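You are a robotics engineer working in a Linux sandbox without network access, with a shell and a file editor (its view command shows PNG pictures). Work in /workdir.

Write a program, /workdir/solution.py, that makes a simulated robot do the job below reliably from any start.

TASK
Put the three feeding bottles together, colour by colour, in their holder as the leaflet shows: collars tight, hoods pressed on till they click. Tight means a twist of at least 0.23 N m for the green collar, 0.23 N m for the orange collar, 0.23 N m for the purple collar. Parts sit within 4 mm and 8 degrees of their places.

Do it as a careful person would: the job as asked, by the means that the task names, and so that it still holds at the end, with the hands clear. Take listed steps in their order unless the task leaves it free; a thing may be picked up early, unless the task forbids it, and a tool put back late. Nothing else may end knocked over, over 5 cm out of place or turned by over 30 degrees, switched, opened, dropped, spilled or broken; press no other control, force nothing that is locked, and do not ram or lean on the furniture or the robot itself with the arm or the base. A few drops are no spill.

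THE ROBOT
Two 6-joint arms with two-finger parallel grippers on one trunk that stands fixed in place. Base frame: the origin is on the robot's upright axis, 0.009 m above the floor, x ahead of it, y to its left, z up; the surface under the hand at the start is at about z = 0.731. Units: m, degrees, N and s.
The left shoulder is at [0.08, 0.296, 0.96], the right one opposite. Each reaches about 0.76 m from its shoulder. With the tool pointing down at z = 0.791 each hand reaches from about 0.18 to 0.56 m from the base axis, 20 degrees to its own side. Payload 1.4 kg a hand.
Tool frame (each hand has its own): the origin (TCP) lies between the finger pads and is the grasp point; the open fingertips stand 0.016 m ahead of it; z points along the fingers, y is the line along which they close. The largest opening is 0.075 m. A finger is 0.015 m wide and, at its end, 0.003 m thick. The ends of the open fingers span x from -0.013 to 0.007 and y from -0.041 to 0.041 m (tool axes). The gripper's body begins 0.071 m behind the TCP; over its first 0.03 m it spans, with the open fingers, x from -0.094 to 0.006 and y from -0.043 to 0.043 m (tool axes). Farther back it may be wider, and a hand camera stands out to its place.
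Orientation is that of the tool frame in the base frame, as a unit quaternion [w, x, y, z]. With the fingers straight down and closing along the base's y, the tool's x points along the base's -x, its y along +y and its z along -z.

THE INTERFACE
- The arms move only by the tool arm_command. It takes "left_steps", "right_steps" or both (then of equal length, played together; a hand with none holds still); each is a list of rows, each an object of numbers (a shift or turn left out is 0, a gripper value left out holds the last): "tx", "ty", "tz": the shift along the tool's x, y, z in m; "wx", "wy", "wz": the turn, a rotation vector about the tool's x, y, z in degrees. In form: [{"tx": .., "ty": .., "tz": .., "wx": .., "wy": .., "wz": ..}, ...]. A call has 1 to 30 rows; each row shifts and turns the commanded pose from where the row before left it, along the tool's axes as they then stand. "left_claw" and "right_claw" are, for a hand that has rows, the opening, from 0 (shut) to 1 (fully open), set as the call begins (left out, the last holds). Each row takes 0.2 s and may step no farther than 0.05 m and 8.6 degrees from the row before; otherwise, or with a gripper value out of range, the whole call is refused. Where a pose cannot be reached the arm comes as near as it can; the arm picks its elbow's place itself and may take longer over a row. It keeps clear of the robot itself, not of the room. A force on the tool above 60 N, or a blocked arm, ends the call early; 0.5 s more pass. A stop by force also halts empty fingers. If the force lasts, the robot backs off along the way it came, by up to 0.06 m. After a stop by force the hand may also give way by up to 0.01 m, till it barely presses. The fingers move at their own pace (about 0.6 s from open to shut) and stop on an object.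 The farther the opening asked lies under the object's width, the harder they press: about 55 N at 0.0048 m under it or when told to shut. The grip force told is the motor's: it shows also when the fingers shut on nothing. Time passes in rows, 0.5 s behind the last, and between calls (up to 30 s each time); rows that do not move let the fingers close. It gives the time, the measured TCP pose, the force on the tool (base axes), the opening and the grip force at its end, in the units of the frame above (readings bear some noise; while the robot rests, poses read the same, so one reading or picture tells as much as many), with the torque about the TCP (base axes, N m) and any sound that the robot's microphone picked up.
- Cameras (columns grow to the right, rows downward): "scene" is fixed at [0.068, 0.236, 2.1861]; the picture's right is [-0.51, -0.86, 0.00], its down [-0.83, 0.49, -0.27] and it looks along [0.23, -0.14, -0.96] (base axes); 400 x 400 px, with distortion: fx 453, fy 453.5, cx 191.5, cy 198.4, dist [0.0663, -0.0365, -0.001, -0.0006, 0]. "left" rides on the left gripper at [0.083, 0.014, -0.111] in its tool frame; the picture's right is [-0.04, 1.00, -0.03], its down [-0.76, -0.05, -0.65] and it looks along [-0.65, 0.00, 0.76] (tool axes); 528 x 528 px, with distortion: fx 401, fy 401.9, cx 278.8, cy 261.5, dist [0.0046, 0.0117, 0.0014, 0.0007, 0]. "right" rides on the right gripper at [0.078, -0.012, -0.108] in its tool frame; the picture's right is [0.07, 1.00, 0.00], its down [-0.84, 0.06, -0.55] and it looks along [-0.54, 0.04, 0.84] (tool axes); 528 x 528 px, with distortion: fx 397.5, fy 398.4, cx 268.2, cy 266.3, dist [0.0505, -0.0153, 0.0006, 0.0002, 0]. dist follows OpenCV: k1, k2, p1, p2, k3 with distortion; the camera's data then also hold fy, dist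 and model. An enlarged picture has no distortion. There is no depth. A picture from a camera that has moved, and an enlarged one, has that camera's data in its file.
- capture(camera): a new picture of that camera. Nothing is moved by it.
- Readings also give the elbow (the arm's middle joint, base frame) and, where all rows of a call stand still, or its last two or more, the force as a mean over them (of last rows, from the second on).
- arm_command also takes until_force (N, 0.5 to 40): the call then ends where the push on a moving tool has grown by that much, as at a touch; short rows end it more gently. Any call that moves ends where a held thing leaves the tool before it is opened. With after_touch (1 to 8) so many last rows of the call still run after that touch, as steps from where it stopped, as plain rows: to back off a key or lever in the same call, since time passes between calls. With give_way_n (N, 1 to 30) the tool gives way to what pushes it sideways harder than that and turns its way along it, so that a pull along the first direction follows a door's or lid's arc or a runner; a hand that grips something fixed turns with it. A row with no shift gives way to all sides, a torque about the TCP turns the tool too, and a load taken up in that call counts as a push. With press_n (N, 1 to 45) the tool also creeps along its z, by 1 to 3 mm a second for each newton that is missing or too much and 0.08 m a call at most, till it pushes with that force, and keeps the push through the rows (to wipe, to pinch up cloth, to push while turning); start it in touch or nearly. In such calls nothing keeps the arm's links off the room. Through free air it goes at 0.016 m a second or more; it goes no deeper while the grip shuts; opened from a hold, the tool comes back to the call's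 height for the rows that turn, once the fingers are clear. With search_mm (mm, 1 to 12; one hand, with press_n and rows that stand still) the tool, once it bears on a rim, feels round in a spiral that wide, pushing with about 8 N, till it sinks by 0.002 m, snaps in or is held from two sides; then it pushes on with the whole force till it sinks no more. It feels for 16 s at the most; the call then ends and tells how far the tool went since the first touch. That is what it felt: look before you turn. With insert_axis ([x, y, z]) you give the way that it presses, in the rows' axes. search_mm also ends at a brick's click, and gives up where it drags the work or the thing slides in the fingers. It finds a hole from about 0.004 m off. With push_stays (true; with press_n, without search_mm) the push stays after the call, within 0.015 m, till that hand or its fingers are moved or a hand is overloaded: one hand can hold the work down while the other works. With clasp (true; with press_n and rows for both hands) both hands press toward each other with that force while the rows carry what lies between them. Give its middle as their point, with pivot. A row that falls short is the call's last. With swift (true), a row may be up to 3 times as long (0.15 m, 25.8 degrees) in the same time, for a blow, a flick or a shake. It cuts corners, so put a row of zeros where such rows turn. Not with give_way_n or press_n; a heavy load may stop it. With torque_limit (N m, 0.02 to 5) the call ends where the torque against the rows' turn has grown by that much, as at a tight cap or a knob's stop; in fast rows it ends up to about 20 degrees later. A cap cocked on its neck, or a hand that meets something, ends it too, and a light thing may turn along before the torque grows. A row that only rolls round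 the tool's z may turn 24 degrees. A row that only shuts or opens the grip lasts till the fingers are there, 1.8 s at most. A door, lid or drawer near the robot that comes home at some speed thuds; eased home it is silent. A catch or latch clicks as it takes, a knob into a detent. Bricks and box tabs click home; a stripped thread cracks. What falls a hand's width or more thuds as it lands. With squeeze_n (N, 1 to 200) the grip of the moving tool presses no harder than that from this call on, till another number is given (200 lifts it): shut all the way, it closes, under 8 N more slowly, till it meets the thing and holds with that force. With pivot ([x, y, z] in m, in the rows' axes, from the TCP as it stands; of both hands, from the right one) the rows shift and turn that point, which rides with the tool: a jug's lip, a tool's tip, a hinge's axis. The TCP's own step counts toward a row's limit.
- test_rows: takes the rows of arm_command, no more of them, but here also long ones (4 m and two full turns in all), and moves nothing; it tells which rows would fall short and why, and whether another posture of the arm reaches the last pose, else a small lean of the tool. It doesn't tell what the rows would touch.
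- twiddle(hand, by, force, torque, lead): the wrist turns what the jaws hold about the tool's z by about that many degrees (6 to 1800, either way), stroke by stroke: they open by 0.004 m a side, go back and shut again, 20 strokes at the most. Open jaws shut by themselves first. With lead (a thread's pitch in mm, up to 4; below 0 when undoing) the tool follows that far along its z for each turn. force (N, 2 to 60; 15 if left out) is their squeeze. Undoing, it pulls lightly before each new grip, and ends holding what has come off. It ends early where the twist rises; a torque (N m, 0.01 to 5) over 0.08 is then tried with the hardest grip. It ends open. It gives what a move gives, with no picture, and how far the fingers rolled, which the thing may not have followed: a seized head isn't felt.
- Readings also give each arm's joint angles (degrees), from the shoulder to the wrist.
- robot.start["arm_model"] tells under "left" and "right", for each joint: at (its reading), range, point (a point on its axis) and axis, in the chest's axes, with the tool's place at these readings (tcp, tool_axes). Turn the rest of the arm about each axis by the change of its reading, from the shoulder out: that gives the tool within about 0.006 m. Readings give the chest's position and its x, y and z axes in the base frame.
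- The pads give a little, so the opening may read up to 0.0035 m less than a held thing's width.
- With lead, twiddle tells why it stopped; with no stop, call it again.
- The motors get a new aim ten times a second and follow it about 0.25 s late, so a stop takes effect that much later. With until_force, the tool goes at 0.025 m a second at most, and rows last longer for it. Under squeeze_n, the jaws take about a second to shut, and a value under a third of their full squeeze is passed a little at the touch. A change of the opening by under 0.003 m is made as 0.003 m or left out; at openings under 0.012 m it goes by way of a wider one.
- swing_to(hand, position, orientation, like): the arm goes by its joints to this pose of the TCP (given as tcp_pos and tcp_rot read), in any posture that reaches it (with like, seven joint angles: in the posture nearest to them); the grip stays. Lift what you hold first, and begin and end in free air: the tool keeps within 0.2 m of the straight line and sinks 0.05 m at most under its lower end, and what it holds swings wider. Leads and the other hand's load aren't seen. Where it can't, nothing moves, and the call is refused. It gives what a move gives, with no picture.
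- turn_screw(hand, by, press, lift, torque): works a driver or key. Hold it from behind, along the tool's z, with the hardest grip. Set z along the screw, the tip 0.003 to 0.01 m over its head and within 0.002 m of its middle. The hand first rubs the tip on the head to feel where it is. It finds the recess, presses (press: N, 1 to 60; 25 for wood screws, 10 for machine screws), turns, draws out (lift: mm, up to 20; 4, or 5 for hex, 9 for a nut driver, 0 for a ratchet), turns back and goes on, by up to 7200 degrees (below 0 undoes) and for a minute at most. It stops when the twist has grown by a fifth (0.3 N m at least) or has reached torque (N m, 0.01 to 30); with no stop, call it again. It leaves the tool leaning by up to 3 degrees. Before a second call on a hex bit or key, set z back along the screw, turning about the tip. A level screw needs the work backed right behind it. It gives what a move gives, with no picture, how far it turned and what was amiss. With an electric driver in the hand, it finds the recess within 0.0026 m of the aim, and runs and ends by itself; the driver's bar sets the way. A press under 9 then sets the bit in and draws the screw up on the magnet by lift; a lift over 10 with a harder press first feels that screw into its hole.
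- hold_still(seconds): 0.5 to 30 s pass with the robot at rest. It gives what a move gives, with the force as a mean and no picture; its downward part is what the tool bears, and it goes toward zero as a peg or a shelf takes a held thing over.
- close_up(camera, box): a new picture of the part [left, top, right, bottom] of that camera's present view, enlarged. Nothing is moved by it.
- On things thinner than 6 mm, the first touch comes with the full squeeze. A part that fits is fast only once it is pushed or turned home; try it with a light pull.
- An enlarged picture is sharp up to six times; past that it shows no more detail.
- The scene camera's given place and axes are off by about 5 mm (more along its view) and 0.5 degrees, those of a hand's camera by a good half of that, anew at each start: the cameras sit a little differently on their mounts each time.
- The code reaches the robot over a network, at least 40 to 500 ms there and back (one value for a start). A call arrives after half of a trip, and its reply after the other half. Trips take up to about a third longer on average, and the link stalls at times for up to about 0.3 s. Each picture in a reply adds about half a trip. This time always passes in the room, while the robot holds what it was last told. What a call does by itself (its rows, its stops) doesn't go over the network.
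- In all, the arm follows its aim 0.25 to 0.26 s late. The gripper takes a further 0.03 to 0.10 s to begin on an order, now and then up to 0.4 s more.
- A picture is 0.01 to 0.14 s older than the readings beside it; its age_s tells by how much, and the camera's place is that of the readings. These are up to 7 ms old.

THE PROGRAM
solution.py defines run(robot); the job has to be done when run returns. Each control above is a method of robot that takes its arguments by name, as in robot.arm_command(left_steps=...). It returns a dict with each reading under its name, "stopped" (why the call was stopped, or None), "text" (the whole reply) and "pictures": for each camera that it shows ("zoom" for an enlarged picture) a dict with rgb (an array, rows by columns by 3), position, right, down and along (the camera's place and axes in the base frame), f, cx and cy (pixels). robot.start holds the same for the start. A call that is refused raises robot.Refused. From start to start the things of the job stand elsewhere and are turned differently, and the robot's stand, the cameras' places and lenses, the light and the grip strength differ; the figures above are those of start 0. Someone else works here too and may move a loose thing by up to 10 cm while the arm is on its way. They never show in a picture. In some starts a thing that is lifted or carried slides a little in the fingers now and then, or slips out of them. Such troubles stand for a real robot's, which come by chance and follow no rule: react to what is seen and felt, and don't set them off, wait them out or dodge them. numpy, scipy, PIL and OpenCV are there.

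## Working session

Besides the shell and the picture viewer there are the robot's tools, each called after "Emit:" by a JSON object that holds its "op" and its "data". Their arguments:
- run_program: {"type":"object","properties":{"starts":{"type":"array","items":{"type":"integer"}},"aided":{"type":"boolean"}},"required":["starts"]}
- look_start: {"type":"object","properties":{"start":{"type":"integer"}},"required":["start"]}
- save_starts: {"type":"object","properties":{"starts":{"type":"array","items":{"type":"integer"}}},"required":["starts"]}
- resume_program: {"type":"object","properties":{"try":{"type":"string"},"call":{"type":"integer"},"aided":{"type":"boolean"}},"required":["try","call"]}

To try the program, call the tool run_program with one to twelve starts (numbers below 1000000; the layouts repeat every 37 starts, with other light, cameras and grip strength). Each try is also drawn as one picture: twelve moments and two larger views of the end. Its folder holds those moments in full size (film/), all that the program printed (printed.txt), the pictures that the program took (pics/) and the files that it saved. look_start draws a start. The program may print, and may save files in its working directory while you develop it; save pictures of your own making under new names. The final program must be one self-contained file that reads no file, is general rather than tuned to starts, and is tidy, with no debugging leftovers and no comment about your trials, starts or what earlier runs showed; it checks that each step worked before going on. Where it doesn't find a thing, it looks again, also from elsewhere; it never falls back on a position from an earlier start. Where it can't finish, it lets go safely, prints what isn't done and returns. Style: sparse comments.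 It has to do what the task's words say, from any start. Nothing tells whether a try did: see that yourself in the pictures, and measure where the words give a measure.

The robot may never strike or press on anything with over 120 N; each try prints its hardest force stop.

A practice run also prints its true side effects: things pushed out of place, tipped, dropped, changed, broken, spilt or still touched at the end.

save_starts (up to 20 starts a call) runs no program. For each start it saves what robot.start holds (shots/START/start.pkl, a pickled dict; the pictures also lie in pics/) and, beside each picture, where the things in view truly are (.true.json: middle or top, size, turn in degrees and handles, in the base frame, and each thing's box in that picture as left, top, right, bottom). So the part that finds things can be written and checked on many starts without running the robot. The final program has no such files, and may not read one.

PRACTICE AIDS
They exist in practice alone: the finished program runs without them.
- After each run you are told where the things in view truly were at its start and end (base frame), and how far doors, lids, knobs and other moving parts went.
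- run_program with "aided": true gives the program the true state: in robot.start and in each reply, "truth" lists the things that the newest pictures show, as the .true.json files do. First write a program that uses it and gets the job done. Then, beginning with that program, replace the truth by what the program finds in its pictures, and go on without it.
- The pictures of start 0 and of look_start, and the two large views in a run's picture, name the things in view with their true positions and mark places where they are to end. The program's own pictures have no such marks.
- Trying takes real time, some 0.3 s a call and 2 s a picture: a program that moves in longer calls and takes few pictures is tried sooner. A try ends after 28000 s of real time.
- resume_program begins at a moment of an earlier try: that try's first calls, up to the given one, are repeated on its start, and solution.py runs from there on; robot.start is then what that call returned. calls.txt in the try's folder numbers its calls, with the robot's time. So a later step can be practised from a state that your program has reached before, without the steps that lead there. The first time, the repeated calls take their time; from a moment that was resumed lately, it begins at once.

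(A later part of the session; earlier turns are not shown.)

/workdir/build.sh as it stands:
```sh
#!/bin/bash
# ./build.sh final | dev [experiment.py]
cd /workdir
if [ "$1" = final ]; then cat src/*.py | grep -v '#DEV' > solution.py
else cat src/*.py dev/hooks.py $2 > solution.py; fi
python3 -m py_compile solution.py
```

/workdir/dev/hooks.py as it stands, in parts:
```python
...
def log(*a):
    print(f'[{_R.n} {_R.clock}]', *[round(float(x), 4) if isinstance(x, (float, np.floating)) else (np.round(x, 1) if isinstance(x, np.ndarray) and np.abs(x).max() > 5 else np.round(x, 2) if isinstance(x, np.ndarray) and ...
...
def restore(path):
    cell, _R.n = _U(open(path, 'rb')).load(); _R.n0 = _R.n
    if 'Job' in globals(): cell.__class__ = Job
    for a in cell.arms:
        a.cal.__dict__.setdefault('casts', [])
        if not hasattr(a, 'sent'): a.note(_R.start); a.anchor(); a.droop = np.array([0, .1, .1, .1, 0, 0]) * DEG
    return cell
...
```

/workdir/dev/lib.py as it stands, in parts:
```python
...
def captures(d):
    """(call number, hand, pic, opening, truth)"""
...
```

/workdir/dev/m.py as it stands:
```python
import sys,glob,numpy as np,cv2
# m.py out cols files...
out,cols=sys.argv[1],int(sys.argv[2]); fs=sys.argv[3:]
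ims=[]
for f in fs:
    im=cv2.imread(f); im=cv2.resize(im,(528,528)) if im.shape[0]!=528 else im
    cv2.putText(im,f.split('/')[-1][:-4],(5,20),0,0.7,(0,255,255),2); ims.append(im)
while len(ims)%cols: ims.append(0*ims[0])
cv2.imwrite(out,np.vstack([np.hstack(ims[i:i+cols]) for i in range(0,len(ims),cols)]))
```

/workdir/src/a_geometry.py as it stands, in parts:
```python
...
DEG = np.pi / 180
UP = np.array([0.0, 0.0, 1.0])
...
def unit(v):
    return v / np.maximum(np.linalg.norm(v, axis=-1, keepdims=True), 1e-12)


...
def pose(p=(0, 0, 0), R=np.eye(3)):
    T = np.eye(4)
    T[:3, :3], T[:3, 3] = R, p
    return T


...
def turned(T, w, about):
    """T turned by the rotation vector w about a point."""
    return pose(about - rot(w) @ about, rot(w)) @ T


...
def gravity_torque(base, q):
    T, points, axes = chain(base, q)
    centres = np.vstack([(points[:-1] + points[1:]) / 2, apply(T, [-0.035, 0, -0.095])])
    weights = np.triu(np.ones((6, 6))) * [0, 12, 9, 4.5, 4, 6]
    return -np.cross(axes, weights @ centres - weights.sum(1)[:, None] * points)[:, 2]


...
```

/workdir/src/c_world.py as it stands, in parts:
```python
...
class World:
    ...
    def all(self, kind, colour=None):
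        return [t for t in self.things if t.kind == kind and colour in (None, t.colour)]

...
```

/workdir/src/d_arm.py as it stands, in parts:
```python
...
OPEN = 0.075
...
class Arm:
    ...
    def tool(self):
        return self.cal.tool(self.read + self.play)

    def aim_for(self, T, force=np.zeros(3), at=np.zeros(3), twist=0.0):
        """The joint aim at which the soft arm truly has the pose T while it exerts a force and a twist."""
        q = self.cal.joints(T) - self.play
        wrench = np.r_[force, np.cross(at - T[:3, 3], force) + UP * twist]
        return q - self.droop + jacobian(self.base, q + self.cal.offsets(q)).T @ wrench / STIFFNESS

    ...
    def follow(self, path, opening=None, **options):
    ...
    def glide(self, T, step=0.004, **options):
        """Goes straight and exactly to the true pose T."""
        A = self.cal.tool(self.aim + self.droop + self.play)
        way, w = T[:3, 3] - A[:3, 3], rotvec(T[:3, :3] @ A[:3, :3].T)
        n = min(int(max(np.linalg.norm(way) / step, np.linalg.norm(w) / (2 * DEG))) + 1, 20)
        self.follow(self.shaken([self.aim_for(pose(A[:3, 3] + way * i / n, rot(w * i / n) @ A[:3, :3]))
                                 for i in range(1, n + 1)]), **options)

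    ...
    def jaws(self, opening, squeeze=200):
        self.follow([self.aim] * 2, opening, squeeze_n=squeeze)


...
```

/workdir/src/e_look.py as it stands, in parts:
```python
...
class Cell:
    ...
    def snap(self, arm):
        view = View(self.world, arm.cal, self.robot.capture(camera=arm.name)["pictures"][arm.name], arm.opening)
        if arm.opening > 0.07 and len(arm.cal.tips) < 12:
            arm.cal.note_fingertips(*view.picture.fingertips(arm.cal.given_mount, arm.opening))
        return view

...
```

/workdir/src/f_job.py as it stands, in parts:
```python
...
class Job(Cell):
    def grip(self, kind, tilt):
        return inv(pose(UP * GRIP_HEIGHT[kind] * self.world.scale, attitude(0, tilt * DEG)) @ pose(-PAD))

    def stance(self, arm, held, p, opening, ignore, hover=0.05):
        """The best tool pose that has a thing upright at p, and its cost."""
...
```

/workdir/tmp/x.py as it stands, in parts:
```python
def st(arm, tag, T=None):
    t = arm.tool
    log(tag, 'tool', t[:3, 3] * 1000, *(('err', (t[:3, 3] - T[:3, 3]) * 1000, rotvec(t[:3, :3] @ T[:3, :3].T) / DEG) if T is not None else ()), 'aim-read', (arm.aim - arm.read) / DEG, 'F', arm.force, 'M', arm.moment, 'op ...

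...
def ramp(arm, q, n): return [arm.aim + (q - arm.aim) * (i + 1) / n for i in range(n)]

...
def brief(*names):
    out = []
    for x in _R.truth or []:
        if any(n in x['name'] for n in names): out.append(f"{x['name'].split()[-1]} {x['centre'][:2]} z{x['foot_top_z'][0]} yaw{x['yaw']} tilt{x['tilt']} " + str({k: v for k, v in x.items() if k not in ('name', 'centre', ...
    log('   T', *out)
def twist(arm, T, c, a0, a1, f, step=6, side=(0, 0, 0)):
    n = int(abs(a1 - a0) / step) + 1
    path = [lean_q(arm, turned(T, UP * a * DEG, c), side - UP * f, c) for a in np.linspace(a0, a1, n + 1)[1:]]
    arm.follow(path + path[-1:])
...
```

```bash
cd /workdir; ./L 021_start12 | cut -c1-260;  cat dev/x1.py > tmp/x.py; cat >> tmp/x.py <<'E'
def experiment(robot):
    cell = restore('/workdir/runs/017_start12/ck_312_tight.pkl'); w = cell.world; arm = cell.right; s = w.scale
    ring = w.all('ring', 'purple')[0]
    p = ring.p + UP * 0.088 * s; c = p + UP * 0.01; foot = ring.p + UP * 0.012
    T = cell.stance(arm, cell.grip('collar', 10), p, OPEN, w.things)[1]
    u = unit(w.all('ring', 'green')[0].p - ring.p)
    def A(a, lean=0): return pose(UP * 0.023 * np.sin(min(lean, 9) * DEG)) @ turned(turned(T, UP * a * DEG, c), np.cross(UP, u) * lean * DEG, foot)
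    def Q(a, lean, f): return arm.aim_for(A(a, lean), -UP * f, foot + u * 0.023 * min(1, lean / 3))
    def regrip(a0, a1):
        arm.follow(ramp(arm, Q(a0, 0, 3), 8)); arm.glide(A(a0)); arm.jaws(OPEN); twist(arm, T, c, a0, a1, 0, 8); arm.glide(A(a1)); arm.jaws(0)
    def test(a0, f, lean):
        arm.follow(ramp(arm, Q(a0, lean, f), 6))
        for k in (0, 1):
            arm.follow([Q(a0 - 9 * k - 3 * j, lean, f) for j in (1, 2, 3)]); st(arm, f'f{f} l{lean}', A(a0 - 9 * k - 9, lean))
        cell.snap(arm); brief('purple feed', 'holder')
    regrip(0, 50)
    test(50, 20, 0); test(32, 20, 5); test(14, 20, 8); test(-4, 20, 10); test(-22, 20, 12); test(-40, 20, 14)
    regrip(-58, 50)
    test(50, 20, 12); test(32, 20, 15); test(14, 20, 18); test(-4, 20, 21)
    regrip(-22, 0); cell.snap(arm); brief('purple feed', 'holder')
E
./build.sh dev tmp/x.py
```

```text
[379 840.4] f15 tool [408.9 114.3 865.8] err [-0.7 0.36 -3.32] [-0.169 0.115 0.1] aim-read [-0.1 4.7 3.1 5.7 -0.3 -0.] F [0.7 -0.2 13.9] M [-0.2 0.06 0.] open 51.0 54.8
[379 840.4] gap 0.0842 13.5909
[380 843.8] f30 tool [404.9 111.2 855.1] err [-4.7 -2.8 -14.] [-1.29 1.1 0.44] aim-read [-0.2 9.4 5.7 11.3 -0.9 -0.1] F [-1.1 -0.3 23.9] M [-0.11 -0.04 -0.05] open 51.0 54.7
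[380 843.8] gap 0.1571 26.335
[381 847.3] f38 tool [403.6 111.7 852.1] err [-6. -2.2 -17.] [-1.5 1.37 0.68] aim-read [-0.3 11.9 7.4 14.3 -1.2 -0.1] F [-1. -1.5 30.2] M [-0.07 -0.05 0.] open 51.0 54.9
[381 847.3] gap 0.1971 33.6035
[382 849.9] f39 tool [403.5 111.9 851.7] err [-6.1 -2. -17.4] [-1.48 1.41 0.53] aim-read [-0.3 12.2 7.7 14.7 -1.1 0.] F [-3.3 -1.1 31.1] M [-0.02 -0.06 0.02] open 51.0 55.2
[382 849.9] gap 0.2021 34.5298
[383 852.6] f40 tool [403.3 111.6 851.2] err [-6.3 -2.3 -17.9] [-1.5 1.37 0.68] aim-read [-0.3 12.6 7.6 15.2 -1.2 -0.1] F [-2.8 -2.2 31.3] M [-0.01 -0.12 -0.04] open 51.0 55.0
[383 852.6] gap 0.2067 35.4994
[384 855.2] f41 tool [403.1 111.8 851.1] err [-6.5 -2.1 -18.] [-1.5 1.36 0.68] aim-read [-0.4 12.9 7.9 15.6 -1.2 -0.1] F [-2.7 -0.9 31.8] M [0.05 -0.08 0.01] open 51.0 54.6
[384 855.2] gap 0.2117 36.4474
[385 857.9] f42 tool [403. 111.8 850.7] err [-6.6 -2.2 -18.4] [-1.56 1.49 0.64] aim-read [-0.4 13.2 8.2 15.8 -1.3 -0.] F [-2.4 -2.2 33.8] M [0.02 -0.09 0.04] open 51.0 54.8
[385 857.9] gap 0.2165 37.2645
[386 860.6] f43 tool [402.9 111.9 850.5] err [-6.7 -2.1 -18.6] [-1.56 1.49 0.64] aim-read [-0.4 13.5 8.4 16.3 -1.3 0.] F [-2.1 -1.8 34.5] M [0.05 -0.09 0.] open 51.0 55.0
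[386 860.6] gap 0.2214 38.2125
[387 863.2] f44 tool [402.8 112.1 850.2] err [-6.8 -1.9 -18.9] [-1.58 1.45 0.79] aim-read [-0.4 13.8 8.6 16.7 -1.3 -0.1] F [-2.5 -1.2 35.] M [0.04 -0.06 0.02] open 51.0 54.6
[387 863.2] gap 0.2263 39.182
[389 873.3] f36 tool [402.3 111.1 852.5] err [-7.3 -2.8 -16.6] [-1.35 1.46 0.46] aim-read [-0.4 11.5 6.5 13.8 -1.1 0.2] F [-2.5 -1.6 28.4] M [0.06 -0.26 0.01] open 51.0 55.4
[389 873.3] gap 0.1861 31.7472
[390 877.6] >> arm_command stopped in row 15 (right hand): the arm was blocked; the commanded pose is now the measured one [stopped in row 15 (right hand): the arm was blocked; the commanded pose is now the measured one]
[390 877.6] press 40 tool [405.1 112.3 861.5] err [-4.5 -1.6 -7.6] [11. -8.9 0.6] aim-read [-0.2 20.4 -15.2 42.7 -1. 0.2] F [-1.1 0.2 2.9] M [-0.03 -0.05 -0.06] open 51.3 54.9
[391 877.6] T holder [0.423, 0.045] z0.742 yaw-78.0 tilt0 bottle [0.405, 0.126] z0.75 yaw-56.0 tilt0 collar [0.405, 0.125] z0.85 yaw76.0 tilt0 
[392 880.0] after tool [406.4 114.5 864.1] err [-3.19 0.58 -4.97] [11.5 -9.3 0.6] aim-read [-0.3 20.4 -15.1 43.2 -0.9 0.2] F [-2.4 -2.9 2.1] M [-0.02 -0.05 -0.07] open 51.3 54.9
[392 880.0] cpu 0.1919
```

Emit:
{"op": "resume_program", "data": {"try": "017_start12", "call": 312, "aided": true}}

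```text
start 12: the program ran to its end; ended at 765 s after 59 calls; force stops 0; side effects: feed collar purple is still touched; picture: runs/022_start12/film.png
truly, at the start (base frame, m): bottle holder middle [0.424, 0.044, 0.758], turned -78.0 degrees; green feeding bottle middle [0.379, 0.325, 0.799], turned -20.0 degrees; silicone nipple middle [0.251, 0.362, 0.768], turned -174.0 degrees; orange feeding bottle middle [0.425, 0.27, 0.799], turned -177.0 degrees; silicone nipple middle [0.277, 0.304, 0.768], turned -50.0 degrees; purple feeding bottle middle [0.411, 0.402, 0.799], turned 100.0 degrees; silicone nipple middle [0.293, 0.244, 0.768], turned 34.0 degrees; green collar middle [0.372, -0.281, 0.756], turned 0.0 degrees; green hood middle [0.513, -0.268, 0.77], turned -101.0 degrees; orange collar middle [0.413, -0.357, 0.756], turned -156.0 degrees; orange hood middle [0.484, -0.21, 0.77], turned 122.0 degrees; purple collar middle [0.391, -0.19, 0.756], turned 71.0 degrees; purple hood middle [0.525, -0.347, 0.77], turned 175.0 degrees; bottle tray middle [0.343, 0.328, 0.748], turned -81.0 degrees; collar tray middle [0.451, -0.28, 0.748], turned -85.0 degrees
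truly, at the end (base frame, m): bottle holder middle [0.462, 0.058, 0.758], turned -102.0 degrees; green feeding bottle middle [0.478, 0.14, 0.804], turned -79.0 degrees; silicone nipple middle [0.478, 0.139, 0.875], turned 74.0 degrees; orange feeding bottle middle [0.425, 0.27, 0.799], turned -177.0 degrees; silicone nipple middle [0.277, 0.304, 0.768], turned -50.0 degrees; purple feeding bottle middle [0.447, -0.026, 0.805], turned 101.0 degrees; silicone nipple middle [0.451, -0.03, 0.876], turned 89.0 degrees; green collar middle [0.372, -0.281, 0.756], turned 0.0 degrees; green hood middle [0.513, -0.268, 0.77], turned -101.0 degrees; orange collar middle [0.413, -0.357, 0.756], turned -156.0 degrees; orange hood middle [0.484, -0.21, 0.77], turned 122.0 degrees; purple collar middle [0.449, -0.029, 0.856], turned -2.0 degrees; purple hood middle [0.525, -0.347, 0.77], turned 175.0 degrees; collar tray middle [0.451, -0.28, 0.748], turned -85.0 degrees; bottle set leaflet middle [0.695, 0.065, 0.875], turned -84.0 degrees; bottle tray middle [0.343, 0.328, 0.748], turned -81.0 degrees
```

```bash
cd /workdir; ./L 022_start12 | cut -c1-260
```

```text
[320 682.0] f20 l0 tool [441.1 -47.4 856.2] err [-2.3 -1. -8.] [-0.3 0.67 2.74] aim-read [-0.1 5.6 2.4 -0.5 0.1 -2.5] F [0.3 -1.8 15.6] M [0.01 0.26 0.18] open 51.0 54.8
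[321 683.6] f20 l0 tool [441.2 -47.1 856.2] err [-2. -0.8 -7.9] [-0.27 0.73 2.39] aim-read [-0.1 5.4 2.6 -0.5 -0.1 -2.1] F [0.4 -0.3 14.9] M [0.02 0.21 0.14] open 51.0 54.6
[322 683.6] T holder [0.424, 0.045] z0.742 yaw-78.0 tilt0 bottle [0.44, -0.037] z0.75 yaw-127.0 tilt1 
[324 687.6] f20 l5 tool [438.6 -39. 857.1] err [-2.8 -1.5 -8.7] [-0.04 1.51 2.15] aim-read [0.1 5.5 2.6 -1. -0.9 -2.2] F [-0.8 -1.8 16.] M [0.24 0.14 0.2] open 50.8 54.8
[325 689.0] f20 l5 tool [438.5 -39. 857.4] err [-2.7 -1.7 -8.4] [-0.31 1.38 2.57] aim-read [0. 5.5 2.7 -1.1 -0.9 -2.6] F [0.4 -0.7 18.3] M [0.28 0.19 0.23] open 50.8 54.7
[326 689.0] T holder [0.424, 0.045] z0.742 yaw-78.0 tilt0 bottle [0.439, -0.034] z0.75 yaw-145.0 tilt4 
[328 693.0] f20 l8 tool [437.4 -33.1 858.] err [-2.7 -1.1 -8.4] [0.08 1.75 3.5] aim-read [0.1 5.7 2.3 -1.7 -0.4 -3.9] F [0. -1.8 16.7] M [0.3 0.15 0.46] open 50.8 55.2
[329 694.5] f20 l8 tool [437.2 -32.5 858.2] err [-2.8 -0.6 -8.2] [-0.12 1.47 2.58] aim-read [-0. 5.6 2.5 -1.7 -0.2 -2.9] F [-1. -1.3 18.1] M [0.2 0.12 0.2] open 50.8 54.4
[330 694.5] T holder [0.424, 0.045] z0.742 yaw-78.0 tilt0 bottle [0.439, -0.031] z0.75 yaw-163.0 tilt8 
[332 698.4] f20 l10 tool [436.6 -28.5 858.] err [-2.6 -0.2 -8.3] [0.31 1.88 1.99] aim-read [0.2 5.4 2.8 -2.5 0. -2.8] F [-3. -2.3 15.8] M [0.17 0.04 0.23] open 50.8 54.7
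[333 699.9] f20 l10 tool [436.9 -28.3 858.1] err [-2.3 -0.2 -8.1] [0.13 2.18 4.97] aim-read [0.1 5.4 2.7 -2.1 -0.4 -5.8] F [-1.2 -1.7 18.2] M [0.32 0.16 0.77] open 50.8 54.4
[334 699.9] T holder [0.424, 0.045] z0.742 yaw-78.0 tilt0 bottle [0.438, -0.03] z0.749 yaw-177.0 tilt10 
[336 703.8] f20 l12 tool [437.3 -26. 857.6] err [-1.2 -1.6 -7.9] [0.22 2.32 4.77] aim-read [0.3 5.6 2.4 -2.5 0.3 -6.2] F [-2.1 -3.6 15.] M [0.45 0.18 0.79] open 50.2 50.5
[337 705.2] f20 l12 tool [433.8 -25.3 857.3] err [-4.7 -1.1 -8.1] [0.2 3.4 6.4] aim-read [0.1 5.6 2.3 -2.7 -0.5 -7.7] F [-0.9 -4.1 15.2] M [0.56 0.27 0.95] open 50.2 50.0
[338 705.2] T holder [0.425, 0.047] z0.742 yaw-82.0 tilt0 bottle [0.435, -0.029] z0.748 yaw176.0 tilt10 
[340 709.2] f20 l14 tool [428.4 -20.9 857.7] err [-9.5 -0.3 -6.9] [1.7 5.5 6.5] aim-read [0.5 5.9 1.8 -3.7 -1.9 -8.6] F [-0.7 -3.4 17.3] M [0.85 0.27 1.09] open 50.2 50.0
[341 710.8] f20 l14 tool [425.4 -19.4 857.5] err [-12.6 1. -7.1] [1.8 5.9 5.5] aim-read [0.4 5.9 1.9 -4.2 -2.2 -7.5] F [-1.8 -4.8 15.6] M [0.75 0.24 0.96] open 50.2 49.6
[342 710.8] T holder [0.43, 0.05] z0.742 yaw-93.0 tilt0 bottle [0.424, -0.025] z0.748 yaw160.0 tilt11 
[350 731.3] f20 l12 tool [435.6 -26.2 858.3] err [-3.9 -0.5 -7.5] [0.81 2.47 2.45] aim-read [0.3 5.9 2. -3.5 1.4 -3.] F [-3.1 -3.8 16.8] M [0.17 0.09 0.33] open 51.3 54.7
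[351 732.8] f20 l12 tool [434.4 -27.6 858.3] err [-4.9 -2. -7.4] [-0.36 2.96 4.42] aim-read [0. 5.4 2.8 -4.7 1.7 -4.9] F [-3.3 -2.8 16.] M [0.14 0.1 0.59] open 51.3 55.1
[352 732.8] T holder [0.435, 0.049] z0.742 yaw-90.0 tilt0 bottle [0.434, -0.027] z0.748 yaw141.0 tilt9 
[354 736.8] f20 l15 tool [429.8 -28.5 858.4] err [-8.3 -8. -6.2] [-1.13 4.36 4.8] aim-read [0.3 6. 1.5 -6.4 2.5 -6.] F [-0.9 -2.7 15.8] M [0.18 0.25 0.66] open 51.3 55.4
[355 738.2] f20 l15 tool [426.7 -28.1 857.9] err [-11.3 -7.8 -6.6] [-1.36 4.25 2.79] aim-read [0.1 5.9 1.5 -6.6 2.5 -4.] F [-2.8 -4. 17.2] M [0.02 0.23 0.18] open 51.3 54.9
[356 738.2] T holder [0.435, 0.049] z0.742 yaw-90.0 tilt0 bottle [0.431, -0.028] z0.75 yaw123.0 tilt9 
[358 742.3] f20 l18 tool [425.1 -22. 858.3] err [-11.8 -6.8 -4.7] [-0.8 5.2 3.8] aim-read [0.2 6.1 1.4 -7.9 2.5 -5.7] F [0.1 -1.4 20.3] M [0.09 0.26 0.66] open 51.3 55.1
[359 743.9] f20 l18 tool [424.3 -22.6 858.4] err [-12.5 -7.6 -4.5] [-1.4 5.5 5.1] aim-read [0. 6. 1.5 -8. 2.6 -7.] F [-1.2 -3.2 15.4] M [0.14 0.36 0.77] open 51.3 55.0
[360 743.9] T holder [0.442, 0.047] z0.742 yaw-95.0 tilt1 bottle [0.43, -0.028] z0.749 yaw111.0 tilt14 
[362 748.0] f20 l21 tool [441.7 -0.4 859.3] err [6. 9.5 -1.8] [3.11 1.2 4.66] aim-read [0.3 6.1 3.1 -4.5 3.1 -7.1] F [-2.7 -3.9 17.4] M [0.14 0.26 0.61] open 51.7 54.9
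[363 749.5] f20 l21 tool [444.6 0.1 858.5] err [8.9 9.8 -2.5] [2.78 0.18 4.28] aim-read [0.2 5.5 4. -4.3 3.9 -6.7] F [0.9 -2. 20.] M [0.27 0.26 0.62] open 50.6 50.4
[364 749.5] T holder [0.463, 0.06] z0.742 yaw-101.0 tilt0 bottle [0.443, -0.013] z0.749 yaw102.0 tilt14 
[371 764.0] T holder [0.462, 0.058] z0.742 yaw-102.0 tilt0 bottle [0.447, -0.026] z0.75 yaw101.0 tilt4 
[371 764.0] cpu 0.6679
```

```bash
cd /workdir && cat dev/fric.py | head -30; cat dev/e3.py dev/e4.py | head -70
```

```text
from lib import *
for nd in (4,2,1):
  print('turn decimals',nd)
  for d in ['009_start19','009_start34','010_start12','010_start7','010_start36']:
    start,n0,calls=pickle.load(open(f'/workdir/runs/{d}/calls.pkl','rb'))
    if d=='010_start12':
        for dd,n in (('011_start12',90),('013_start12',180),('015_start12',202)):
            _,n0,c=pickle.load(open(f'/workdir/runs/{dd}/calls.pkl','rb')); calls=calls[:n0]+c[:n-n0]
    for h,base in (('left',np.array([.06,.3,.96])),('right',np.array([.06,-.3,.96]))):
        X=[];D=[]
        for name,k,r in calls:
            if name=='swing_to' and k['hand']==h:
                w,x,y,z=k['orientation']; aim=pose(k['position'],Rotation.from_quat([x,y,z,w]).as_matrix())
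            if name=='arm_command' and h+'_steps' in k:
                qs=[inverse(base,aim)]
                for s in k[h+'_steps']:
                    aim=aim@pose(np.round([s['tx'],s['ty'],s['tz']],4),rot(np.round([s['wx'],s['wy'],s['wz']],nd)*DEG)); qs.append(inverse(base,aim))
                qs=np.array(qs); dq=np.diff(qs,axis=0); e=(qs[-1]-inverse(base,tcp_of(r,h)))/DEG
                if len(dq)>4 and (dq[-3]*dq[-4]).sum()>0:
                    way=qs[-1]-qs[max(0,len(qs)-7)]
                    X.append(np.r_[np.where(np.abs(way)>3*DEG,np.sign(way),np.nan),e,gravity_torque(base,qs[-1])])
                elif len(dq)>6: D.append(e)
        if len(X)<3: continue
        X=np.array(X); lag=X[:,:6]*X[:,6:12]
        if nd==4:
            ok=~np.isnan(lag[:,1])
            print(d,h,'lag',np.nanmedian(lag,0),'sd',np.nanstd(lag,0),'bias',np.nanmean(X[:,6:12]-X[:,:6]*np.nanmedian(lag,0),0),'J2',np.polyfit(X[ok,13],lag[ok,1],1),X[:,13].mean().round(1))
        if D: print('   dither bias',h,np.median(D[-12:],0))
def run(robot):
    rng=np.random.default_rng(1);log=[robot.start];r=robot.start
    tr={x['name']:x for x in r['truth']}
    sc=r['pictures']['scene']
    if sc['position'][2]<1.4:
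      for n in ['green feeding bottle','silicone nipple','orange collar','orange hood','bottle holder']:
        c=proj(sc,tr[n]['centre'])[0];w=45 if 'bottle' in n else 33
        z=robot.close_up(camera='scene',box=[c[0]-w,c[1]-w,c[0]+w,c[1]+w]);log.append(('scene',n,r,z))
    for h in ['left','right']:
        K=Kin(robot.start,h);C=C0=rd(robot.start,h);q=q0=rq(robot.start,h)
        X=inv(C)@camT(robot.start['pictures'][h]);base=K.pt[0]
        names=['bottle holder','green feeding bottle','bottle holder','silicone nipple'] if h=='left' else ['bottle holder','green hood','bottle holder','orange collar']
        def go(qn):
            nonlocal C,q,r
            n=int(np.ceil(np.abs(qn-q).sum()/np.radians(8)))+1
            Ts=[C]+[K.fk(q+(qn-q)*(i+1)/n) for i in range(n)]
            R=path_rows(Ts)+[{}]*2
            for i in range(0,len(R),30): r=robot.arm_command(**{h+'_steps':R[i:i+30]},swift=True)
            C=Ts[-1];q=qn
        for n in names:
            c=np.array(tr[n]['centre'])
            for k in range(6):
                for t in range(500):
                    az=np.degrees(np.arctan2(*(c-base)[1::-1]))+rng.uniform(-40,40)
                    R=ori(az,rng.uniform(-25,35),rng.uniform(-1,1)*(100 if k%2 else 15))
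                    Rc=R@X[:3,:3];d=rng.uniform(.2,.36);v=np.array([0,-.25,1]);v/=np.linalg.norm(v)
                    T=pose(Rc,c-Rc@v*d)@inv(X)
                    if T[2,3]<.9 or np.linalg.norm((T[:3,3]-base)[:2])>np.linalg.norm((c-base)[:2])+.0: continue
                    qn,e=K.ik(T,q0)
                    if e<1e-4 and qn[2]>np.radians(45) and (np.minimum(qn-K.lim[:,0],K.lim[:,1]-qn)>.06).all():break
                else: continue
                go(qn);z=robot.capture(camera=h);log.append((h,n,r,z))
                if k==0:
                    u=proj(z['pictures'][h],c)[0];w=110
                    try: z=robot.close_up(camera=h,box=[u[0]-w,max(0,u[1]-w),u[0]+w,u[1]+w]);log.append((h,n,r,z))
                    except robot.Refused as e: print(e)
        go(q0)
    pickle.dump(log,open('log.pkl','wb'))
def run(robot):
    h='left';K=Kin(robot.start,h);r=robot.start;C=rd(r,h);log=[];sc=r['pictures']['scene']
    def mv(B,**k):
        nonlocal C,r
        r=robot.arm_command(left_steps=rows(C,B,deg=8)+[{}]*3,**k);C=B
    def snap(tag):
        c=proj(sc,C[:3,3]-C[:3,2]*.085-C[:3,0]*.0)[0];w=95
        z=robot.close_up(camera='scene',box=[max(0,c[0]-w),max(0,c[1]-w),min(400,c[0]+w),c[1]+w]);log.append((tag,r,z['pictures']['zoom']))
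    p=[.36,.2,.93]
    for az,cl in [(32,1),(-58,1),(-58,0)]:
        mv(pose(ori(az,0),p),left_claw=cl);snap((az,cl))
    log.append(('own0',r,robot.capture(camera='left')['pictures']['left']))
    mv(pose(ori(0,0),p),left_claw=.5)
    log.append(('own5',r,robot.capture(camera='left')['pictures']['left']))
    print(r['text'])
    rng=np.random.default_rng(0);qc,e=K.ik(C,rq(r,h));D=[]
    for i in range(24):
        q=qc+np.radians(rng.uniform(-2.5,2.5,6));mv(K.fk(q));D.append((q,r))
    r=robot.swing_to(hand='left',position=[.3,.3,.98],orientation=[0,0,1,0]);print(r['text'])
    pickle.dump((robot.start,log,D),open('log.pkl','wb'))
```

```bash
cd /workdir && cat dev/x1.py > tmp/x.py; cat >> tmp/x.py <<'E'
def experiment(robot):
    cell = restore('/workdir/runs/018_start12/ck_378_gcol.pkl'); w = cell.world; arm = cell.right; s = w.scale
    T = arm.tool.copy()
    arm.jaws(OPEN); arm.glide(pose([0, 0, .07]) @ T)
    q = arm.aim
    for a in [*np.arange(.3, 2.5, .25), *np.arange(1.5, -2.5, -.3)]:
        arm.follow([q + a * DEG * np.array([1, 1, 1, 1, 1, 1])]); log('ramp', a, (arm.read - q) / DEG, (arm.aim - arm.read) / DEG)
    rng = np.random.default_rng(0)
    for k in range(7):
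        G = pose([0, 0, .07] + rng.uniform(-1, 1, 3) * [.005, .005, .015]) @ T
        goal = arm.aim_for(G) + arm.droop
        stick = np.array([0.45, 0.45 + 0.09 * abs(gravity_torque(arm.base, goal)[1]), 1.0, 0.9, 0.95, 1.05]) * DEG * 0.7
        for i in range(4):
            e = goal - arm.read; lag = (arm.aim + arm.droop - arm.read) * np.sign(e)
            q = np.where(np.abs(e) > 0.04 * DEG, goal - arm.droop + np.sign(e) * np.maximum(lag, stick), arm.aim)
            arm.follow(ramp(arm, q, 2 if i else 5)); log('creep', i, (arm.tool[:3, 3] - G[:3, 3]) * 1000, (arm.read - goal) / DEG, (arm.aim - arm.read) / DEG)
E
./build.sh dev tmp/x.py
```

```text
(no output)
```

Emit:
{"op": "resume_program", "data": {"try": "018_start12", "call": 378, "aided": true}}

```text
start 12: the program ran to its end; ended at 909 s after 53 calls; force stops 0; side effects: none; picture: runs/023_start12/film.png
truly, at the start (base frame, m): bottle holder middle [0.424, 0.044, 0.758], turned -78.0 degrees; green feeding bottle middle [0.379, 0.325, 0.799], turned -20.0 degrees; silicone nipple middle [0.251, 0.362, 0.768], turned -174.0 degrees; orange feeding bottle middle [0.425, 0.27, 0.799], turned -177.0 degrees; silicone nipple middle [0.277, 0.304, 0.768], turned -50.0 degrees; purple feeding bottle middle [0.411, 0.402, 0.799], turned 100.0 degrees; silicone nipple middle [0.293, 0.244, 0.768], turned 34.0 degrees; green collar middle [0.372, -0.281, 0.756], turned 0.0 degrees; green hood middle [0.513, -0.268, 0.77], turned -101.0 degrees; orange collar middle [0.413, -0.357, 0.756], turned -156.0 degrees; orange hood middle [0.484, -0.21, 0.77], turned 122.0 degrees; purple collar middle [0.391, -0.19, 0.756], turned 71.0 degrees; purple hood middle [0.525,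 -0.347, 0.77], turned 175.0 degrees; bottle tray middle [0.343, 0.328, 0.748], turned -81.0 degrees; collar tray middle [0.451, -0.28, 0.748], turned -85.0 degrees
truly, at the end (base frame, m): bottle holder middle [0.424, 0.045, 0.758], turned -79.0 degrees; green feeding bottle middle [0.407, 0.126, 0.804], turned -56.0 degrees; silicone nipple middle [0.407, 0.126, 0.875], turned 98.0 degrees; orange feeding bottle middle [0.425, 0.27, 0.799], turned -177.0 degrees; silicone nipple middle [0.277, 0.304, 0.768], turned -50.0 degrees; purple feeding bottle middle [0.44, -0.036, 0.804], turned -111.0 degrees; green collar middle [0.407, 0.126, 0.861], turned 77.0 degrees; green hood middle [0.513, -0.268, 0.77], turned -101.0 degrees; orange collar middle [0.413, -0.357, 0.756], turned -156.0 degrees; orange hood middle [0.484, -0.21, 0.77], turned 122.0 degrees; purple collar middle [0.44, -0.036, 0.855], turned 152.0 degrees; purple hood middle [0.44, -0.036, 0.884], turned -125.0 degrees; bottle tray middle [0.343, 0.328, 0.748], turned -81.0 degrees; bottle set leaflet middle [0.695, 0.065, 0.875], turned -84.0 degrees; collar tray middle [0.451, -0.28, 0.748], turned -85.0 degrees
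```

```bash
cd /workdir; ./L 023_start12 | cut -c1-260
```

```text
[381 846.3] ramp 0.3 [0.22 0.42 0.86 -0.37 -0.12 -0.15] [0.08 -0.12 -0.56 0.67 0.42 0.45]
[382 847.3] ramp 0.55 [0.28 0.41 0.89 -0.4 -0.16 -0.2] [0.27 0.14 -0.34 0.95 0.71 0.75]
[383 848.4] ramp 0.8 [0.5 0.47 0.8 0.07 0.07 0.11] [0.3 0.33 -0. 0.73 0.73 0.69]
[384 849.4] ramp 1.05 [0.79 0.53 0.68 0.55 0.23 0.27] [0.26 0.52 0.37 0.5 0.82 0.78]
[385 850.4] ramp 1.3 [0.84 0.61 0.61 0.62 0.75 0.59] [0.46 0.69 0.69 0.68 0.55 0.71]
[386 851.5] ramp 1.55 [1.08 0.53 0.83 0.44 1.19 1.01] [0.47 1.02 0.72 1.11 0.36 0.54]
[387 852.6] ramp 1.8 [1.48 0.56 1.43 0.65 1.21 1.06] [0.32 1.24 0.37 1.15 0.59 0.74]
[388 853.6] ramp 2.05 [1.59 0.62 1.4 0.96 1.42 1.38] [0.46 1.43 0.65 1.09 0.63 0.67]
[389 854.6] ramp 2.3 [1.92 1.08 1.51 1.42 1.44 1.56] [0.38 1.22 0.79 0.88 0.86 0.74]
[390 855.7] ramp 1.5 [1.59 1.04 1.67 1.45 1.47 1.51] [-0.09 0.46 -0.17 0.05 0.03 -0.01]
[391 856.7] ramp 1.2 [1.53 0.99 1.67 1.46 1.31 1.45] [-0.33 0.21 -0.47 -0.26 -0.11 -0.25]
[392 857.8] ramp 0.9 [1.27 1.08 1.46 1.55 1.27 1.56] [-0.37 -0.18 -0.56 -0.65 -0.37 -0.66]
[393 858.8] ramp 0.6 [0.93 0.94 1.71 0.99 1.16 1.49] [-0.33 -0.34 -1.11 -0.39 -0.56 -0.89]
[394 859.8] ramp 0.3 [0.59 0.89 1.78 0.92 1.01 1.18] [-0.29 -0.59 -1.48 -0.62 -0.71 -0.88]
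[395 861.1] ramp -0.0 [0.13 0.93 1.02 0.84 0.77 0.72] [-0.13 -0.93 -1.02 -0.84 -0.77 -0.72]
[396 862.1] ramp -0.3 [0.01 1.08 0.66 1.03 0.49 0.56] [-0.31 -1.38 -0.96 -1.33 -0.79 -0.86]
[397 863.2] ramp -0.6 [-0.23 0.99 0.69 0.49 0.08 0.32] [-0.37 -1.59 -1.29 -1.09 -0.68 -0.92]
[398 864.2] ramp -0.9 [-0.46 1.04 -0.52 0.6 -0.32 -0.1] [-0.44 -1.94 -0.38 -1.5 -0.58 -0.8]
[399 865.2] ramp -1.2 [-0.79 0.95 -0.55 -0.09 -0.59 -0.51] [-0.41 -2.15 -0.65 -1.11 -0.61 -0.69]
[400 866.2] ramp -1.5 [-1.11 0.9 -0.87 -0.23 -0.94 -0.79] [-0.39 -2.4 -0.63 -1.27 -0.56 -0.71]
[401 867.3] ramp -1.8 [-1.29 0.5 -0.97 -0.53 -1.18 -0.97] [-0.51 -2.3 -0.83 -1.27 -0.62 -0.83]
[402 868.3] ramp -2.1 [-1.81 0.26 -1.42 -0.65 -1.33 -1.24] [-0.29 -2.36 -0.68 -1.45 -0.77 -0.86]
[403 869.4] ramp -2.4 [-2.04 -0.54 -1.7 -1.4 -1.56 -1.68] [-0.36 -1.86 -0.7 -1. -0.84 -0.72]
[404 871.2] creep 0 [0.8 1.7 9.9] [0.06 -0.59 -0.91 0.54 -0.14 -0.16] [0.29 1.23 1.68 -1.54 0.78 0.79]
[405 872.5] creep 1 [-0.57 -1.62 -2.67] [-0.14 -0.09 0.65 -0.32 0.31 0.14] [-0.13 1.31 1.03 -1.22 0.47 0.65]
[406 873.7] creep 2 [-1.41 -0.21 -2.04] [0.09 -0.19 0.77 -0.57 0.01 -0.21] [0.27 1.51 -1.39 0.98 -0.7 -0.63]
[407 874.9] creep 3 [1.39 -1.6 -0.75] [-0.23 0.17 -0.2 0.25 0.01 -0.05] [-0.05 1.34 -1.2 0.73 -0.69 0.68]
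[408 876.8] creep 0 [0.56 1.28 -1.64] [0.13 0.08 0.34 -0.72 -0.29 -0.08] [0.23 -1.37 -1.54 1.45 -0.41 -0.76]
[409 878.0] creep 1 [0.63 -1.69 -0.38] [-0.2 0.09 -0.17 0.37 0.06 -0.14] [-0.08 -1.46 -1.37 1.08 0.58 0.76]
[410 879.4] creep 2 [-0.59 -0.86 -2.58] [0.09 0.19 0.09 0.14 -0.24 0.23] [0.26 -1.65 0.68 -1. -0.45 0.53]
[411 880.6] creep 3 [1.16 -1.32 -1.59] [-0.16 0.17 -0.01 0.05 -0.14 -0.22] [-0.12 -1.82 -0.61 -1.05 0.78 -0.63]
[412 882.5] creep 0 [-0.4 0.9 5.9] [-0.01 -0.64 0.02 -0.12 0.3 0.04] [-0.26 1.29 0.76 -0.93 0.48 0.58]
[413 883.7] creep 1 [-0.08 -0.04 2.11] [0.02 -0.33 0.19 -0.18 -0.09 -0.06] [-0.3 1.62 0.59 0.58 -0.6 -0.79]
[414 885.1] creep 2 [-0.141 0.101 -0.357] [0.05 -0.03 0.15 -0.17 -0.07 0.03] [-0.32 1.65 -0.77 0.76 0.71 0.6]
[415 886.3] creep 3 [-0.42 -0.15 -2.31] [0.06 0.16 0.16 -0.1 -0.11 -0.02] [-0.38 1.45 -0.92 0.86 0.82 0.65]
[416 888.1] creep 0 [-1.34 -1.31 -0.62] [-0. 0.1 -0.25 0.71 0.06 -0.07] [-0.38 1.36 1.03 -1.56 0.76 0.72]
[417 889.4] creep 1 [1.12 0.06 -1.84] [-0. 0.05 0.41 -0.68 -0.26 0.02] [-0.38 -1.35 0.62 -0.88 -0.43 0.7]
[418 890.6] creep 2 [0.71 0.18 -1.56] [-0.05 0.03 0.38 -0.6 0.05 0.07] [-0.33 -1.38 -1. 1. 0.59 0.64]
[419 891.8] creep 3 [-2.17 0.07 -1.19] [0.21 0.05 0.02 0.28 -0.08 0.03] [0.14 -1.4 -1.02 0.73 -0.61 -0.88]
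[420 893.7] creep 0 [-0.8 1.5 -5.7] [0.23 0.65 0.04 -0.28 -0.21 -0.12] [-0.51 -2.05 -1.07 1. 0.85 0.74]
[421 894.9] creep 1 [0.63 -0.91 3.65] [-0.18 -0.43 0.02 0.04 0.15 -0.07] [-0.33 -1.62 -1.09 0.97 0.7 0.82]
[422 896.2] creep 2 [-1.8 0.16 3.74] [0.24 -0.46 -0.03 0.29 -0.25 0.14] [0.11 1.1 -1.04 0.72 -0.44 0.67]
[423 897.4] creep 3 [-0.04 -0.86 1.5] [-0.12 -0.13 -0.14 0.29 0.17 -0.07] [-0.16 1.23 -0.93 -1.15 0.48 -0.77]
[424 899.2] creep 0 [-0.12 1.75 2.01] [0.02 -0.18 0.04 -0.4 0.32 -0.03] [0.33 1.4 0.74 -0.75 -1.01 -0.81]
[425 900.5] creep 1 [0.592 0.572 -0.47] [0.05 0.09 0.01 -0.26 -0.29 -0.33] [0.3 1.31 -0.64 0.67 -0.72 -0.51]
[426 901.8] creep 2 [2.12 -0.19 0.93] [-0.17 0.01 -0.09 -0.25 -0.08 -0.12] [-0.1 -1.3 -0.53 0.91 0.72 0.75]
[427 903.0] creep 3 [-0.61 -0.04 -1.35] [0.04 -0.08 0.43 -0.36 -0.01 -0.14] [0.31 -1.21 0.34 1.27 0.73 0.89]
[428 904.8] creep 0 [-1.83 0.11 -3.35] [0.09 0.52 -0.4 0.6 0.33 0.25] [-0.36 -1.81 1.17 -1.45 0.4 0.64]
[429 906.1] creep 1 [0.25 -0.06 -2.31] [-0.01 0.17 0.21 -0.32 -0.02 0.02] [-0.35 -1.97 0.96 -1.13 -0.67 -0.86]
[430 907.3] creep 2 [0.314 -0.301 -0.339] [-0.1 -0.12 0.34 -0.38 0.12 -0.17] [-0.27 -1.85 -0.97 0.79 -0.81 -0.68]
[431 908.6] creep 3 [-1.99 1.27 -0.78] [0.32 -0.1 0.35 -0.33 -0.25 -0.18] [0.04 0.74 -1.32 1.12 -0.56 0.81]
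[431 908.6] cpu 0.2392
```

```bash
cd /workdir && ls runs/01[1-8]*/held_*.png | tr '\n' ' '; cat > dev/hm.py <<'E'
from lib import *
tiles=[]
for d in ('011_start12','012_start12','013_start12','015_start12','018_start12'):
    try: start,caps=captures(d)
    except Exception as e: continue
    for n,h,pic,op,tr in caps:
        if op<0.06 and glob.glob(f'/workdir/runs/{d}/held_{n}.png'):
            im=pic['rgb'][110:430,110:430].copy(); cv2.putText(im,f'{d[:3]} {n}',(4,14),0,.5,(255,0,0),1); tiles.append(im)
print(len(tiles)); tiles=tiles[-30:]
tiles+=[tiles[0]*0]*(-len(tiles)%6)
Image.fromarray(np.vstack([np.hstack(tiles[i:i+6]) for i in range(0,len(tiles),6)])).save('/workdir/tmp/a.png')
E
cd dev && python3 hm.py
```

```text
runs/011_start12/held_73.png runs/011_start12/held_80.png runs/011_start12/held_84.png runs/011_start12/held_90.png runs/013_start12/held_106.png runs/013_start12/held_113.png runs/013_start12/held_119.png runs/013_start12/held_134.png runs/013_start12/held_139.png runs/013_start12/held_145.png runs/013_start12/held_161.png runs/013_start12/held_168.png runs/013_start12/held_174.png runs/013_start12/held_192.png runs/013_start12/held_199.png runs/013_start12/held_205.png runs/015_start12/held_192.png runs/015_start12/held_197.png runs/015_start12/held_202.png runs/018_start12/held_326.png runs/018_start12/held_332.png runs/018_start12/held_338.png runs/018_start12/held_342.png runs/018_start12/held_345.png runs/018_start12/held_349.png runs/018_start12/held_366.png runs/018_start12/held_372.png runs/018_start12/held_378.png 28
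```

View /workdir/tmp/a.png

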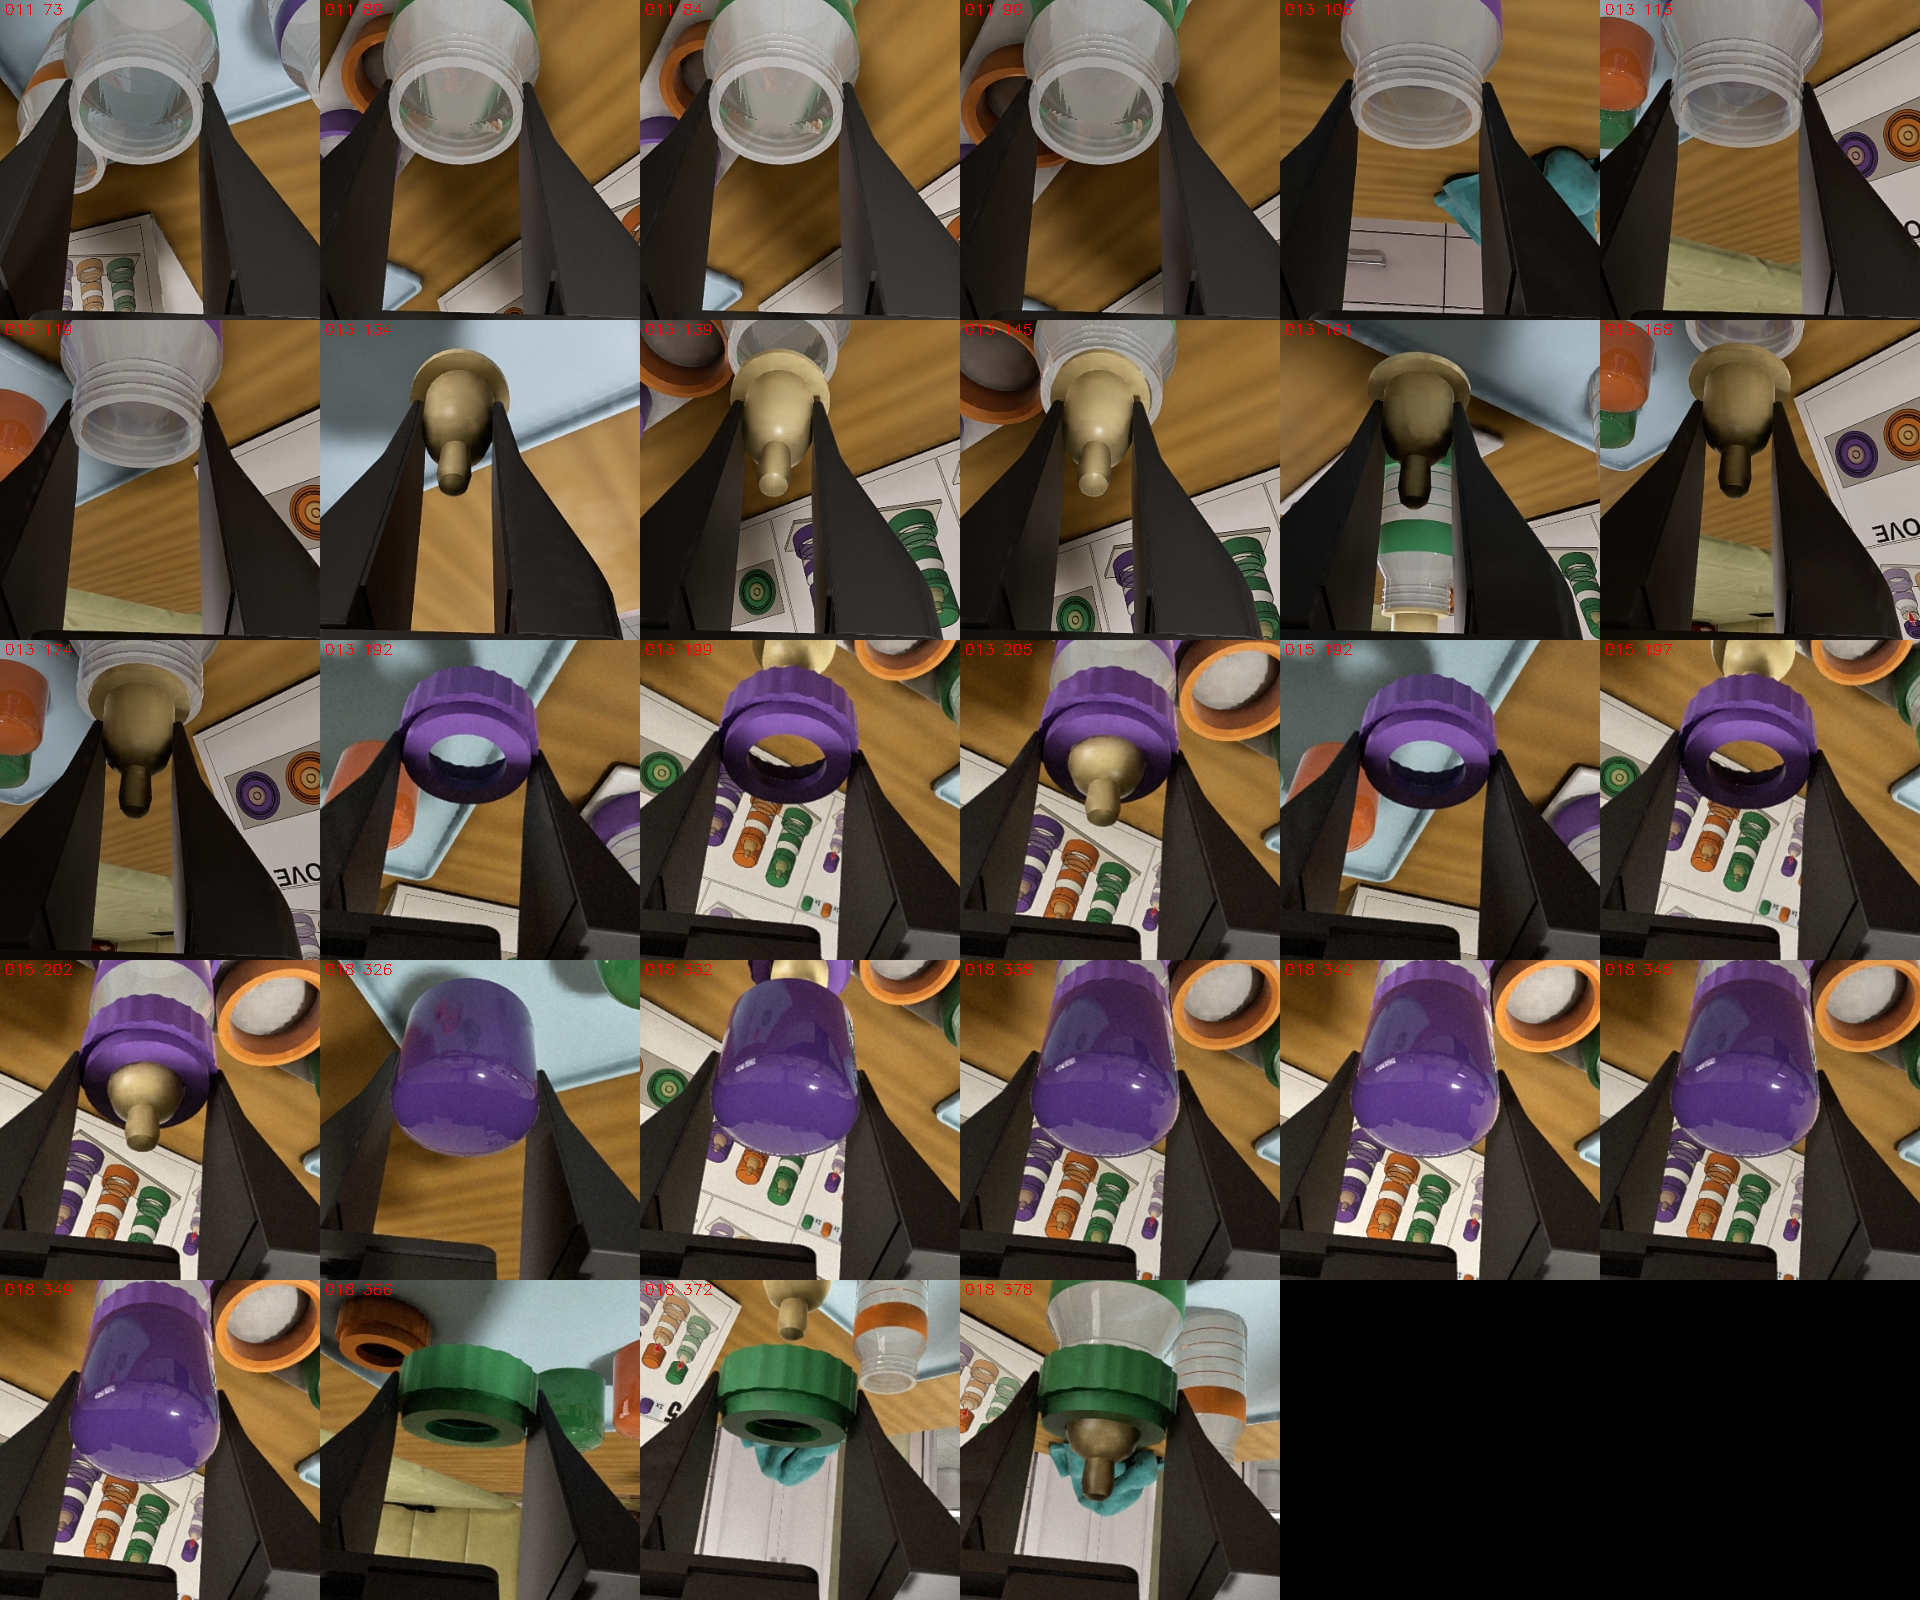

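```bash
cd /workdir && python3 dev/m.py tmp/a.png 5 $(for s in 1 6 18 19 25 22 31 2 11 16 20 32 0 17 3; do echo shots/$s/pics/000_scene.png; done) && python3 -c "
from PIL import Image; im=Image.open('/workdir/tmp/a.png'); print(im.size)"
```

```text
(2640, 1584)
```

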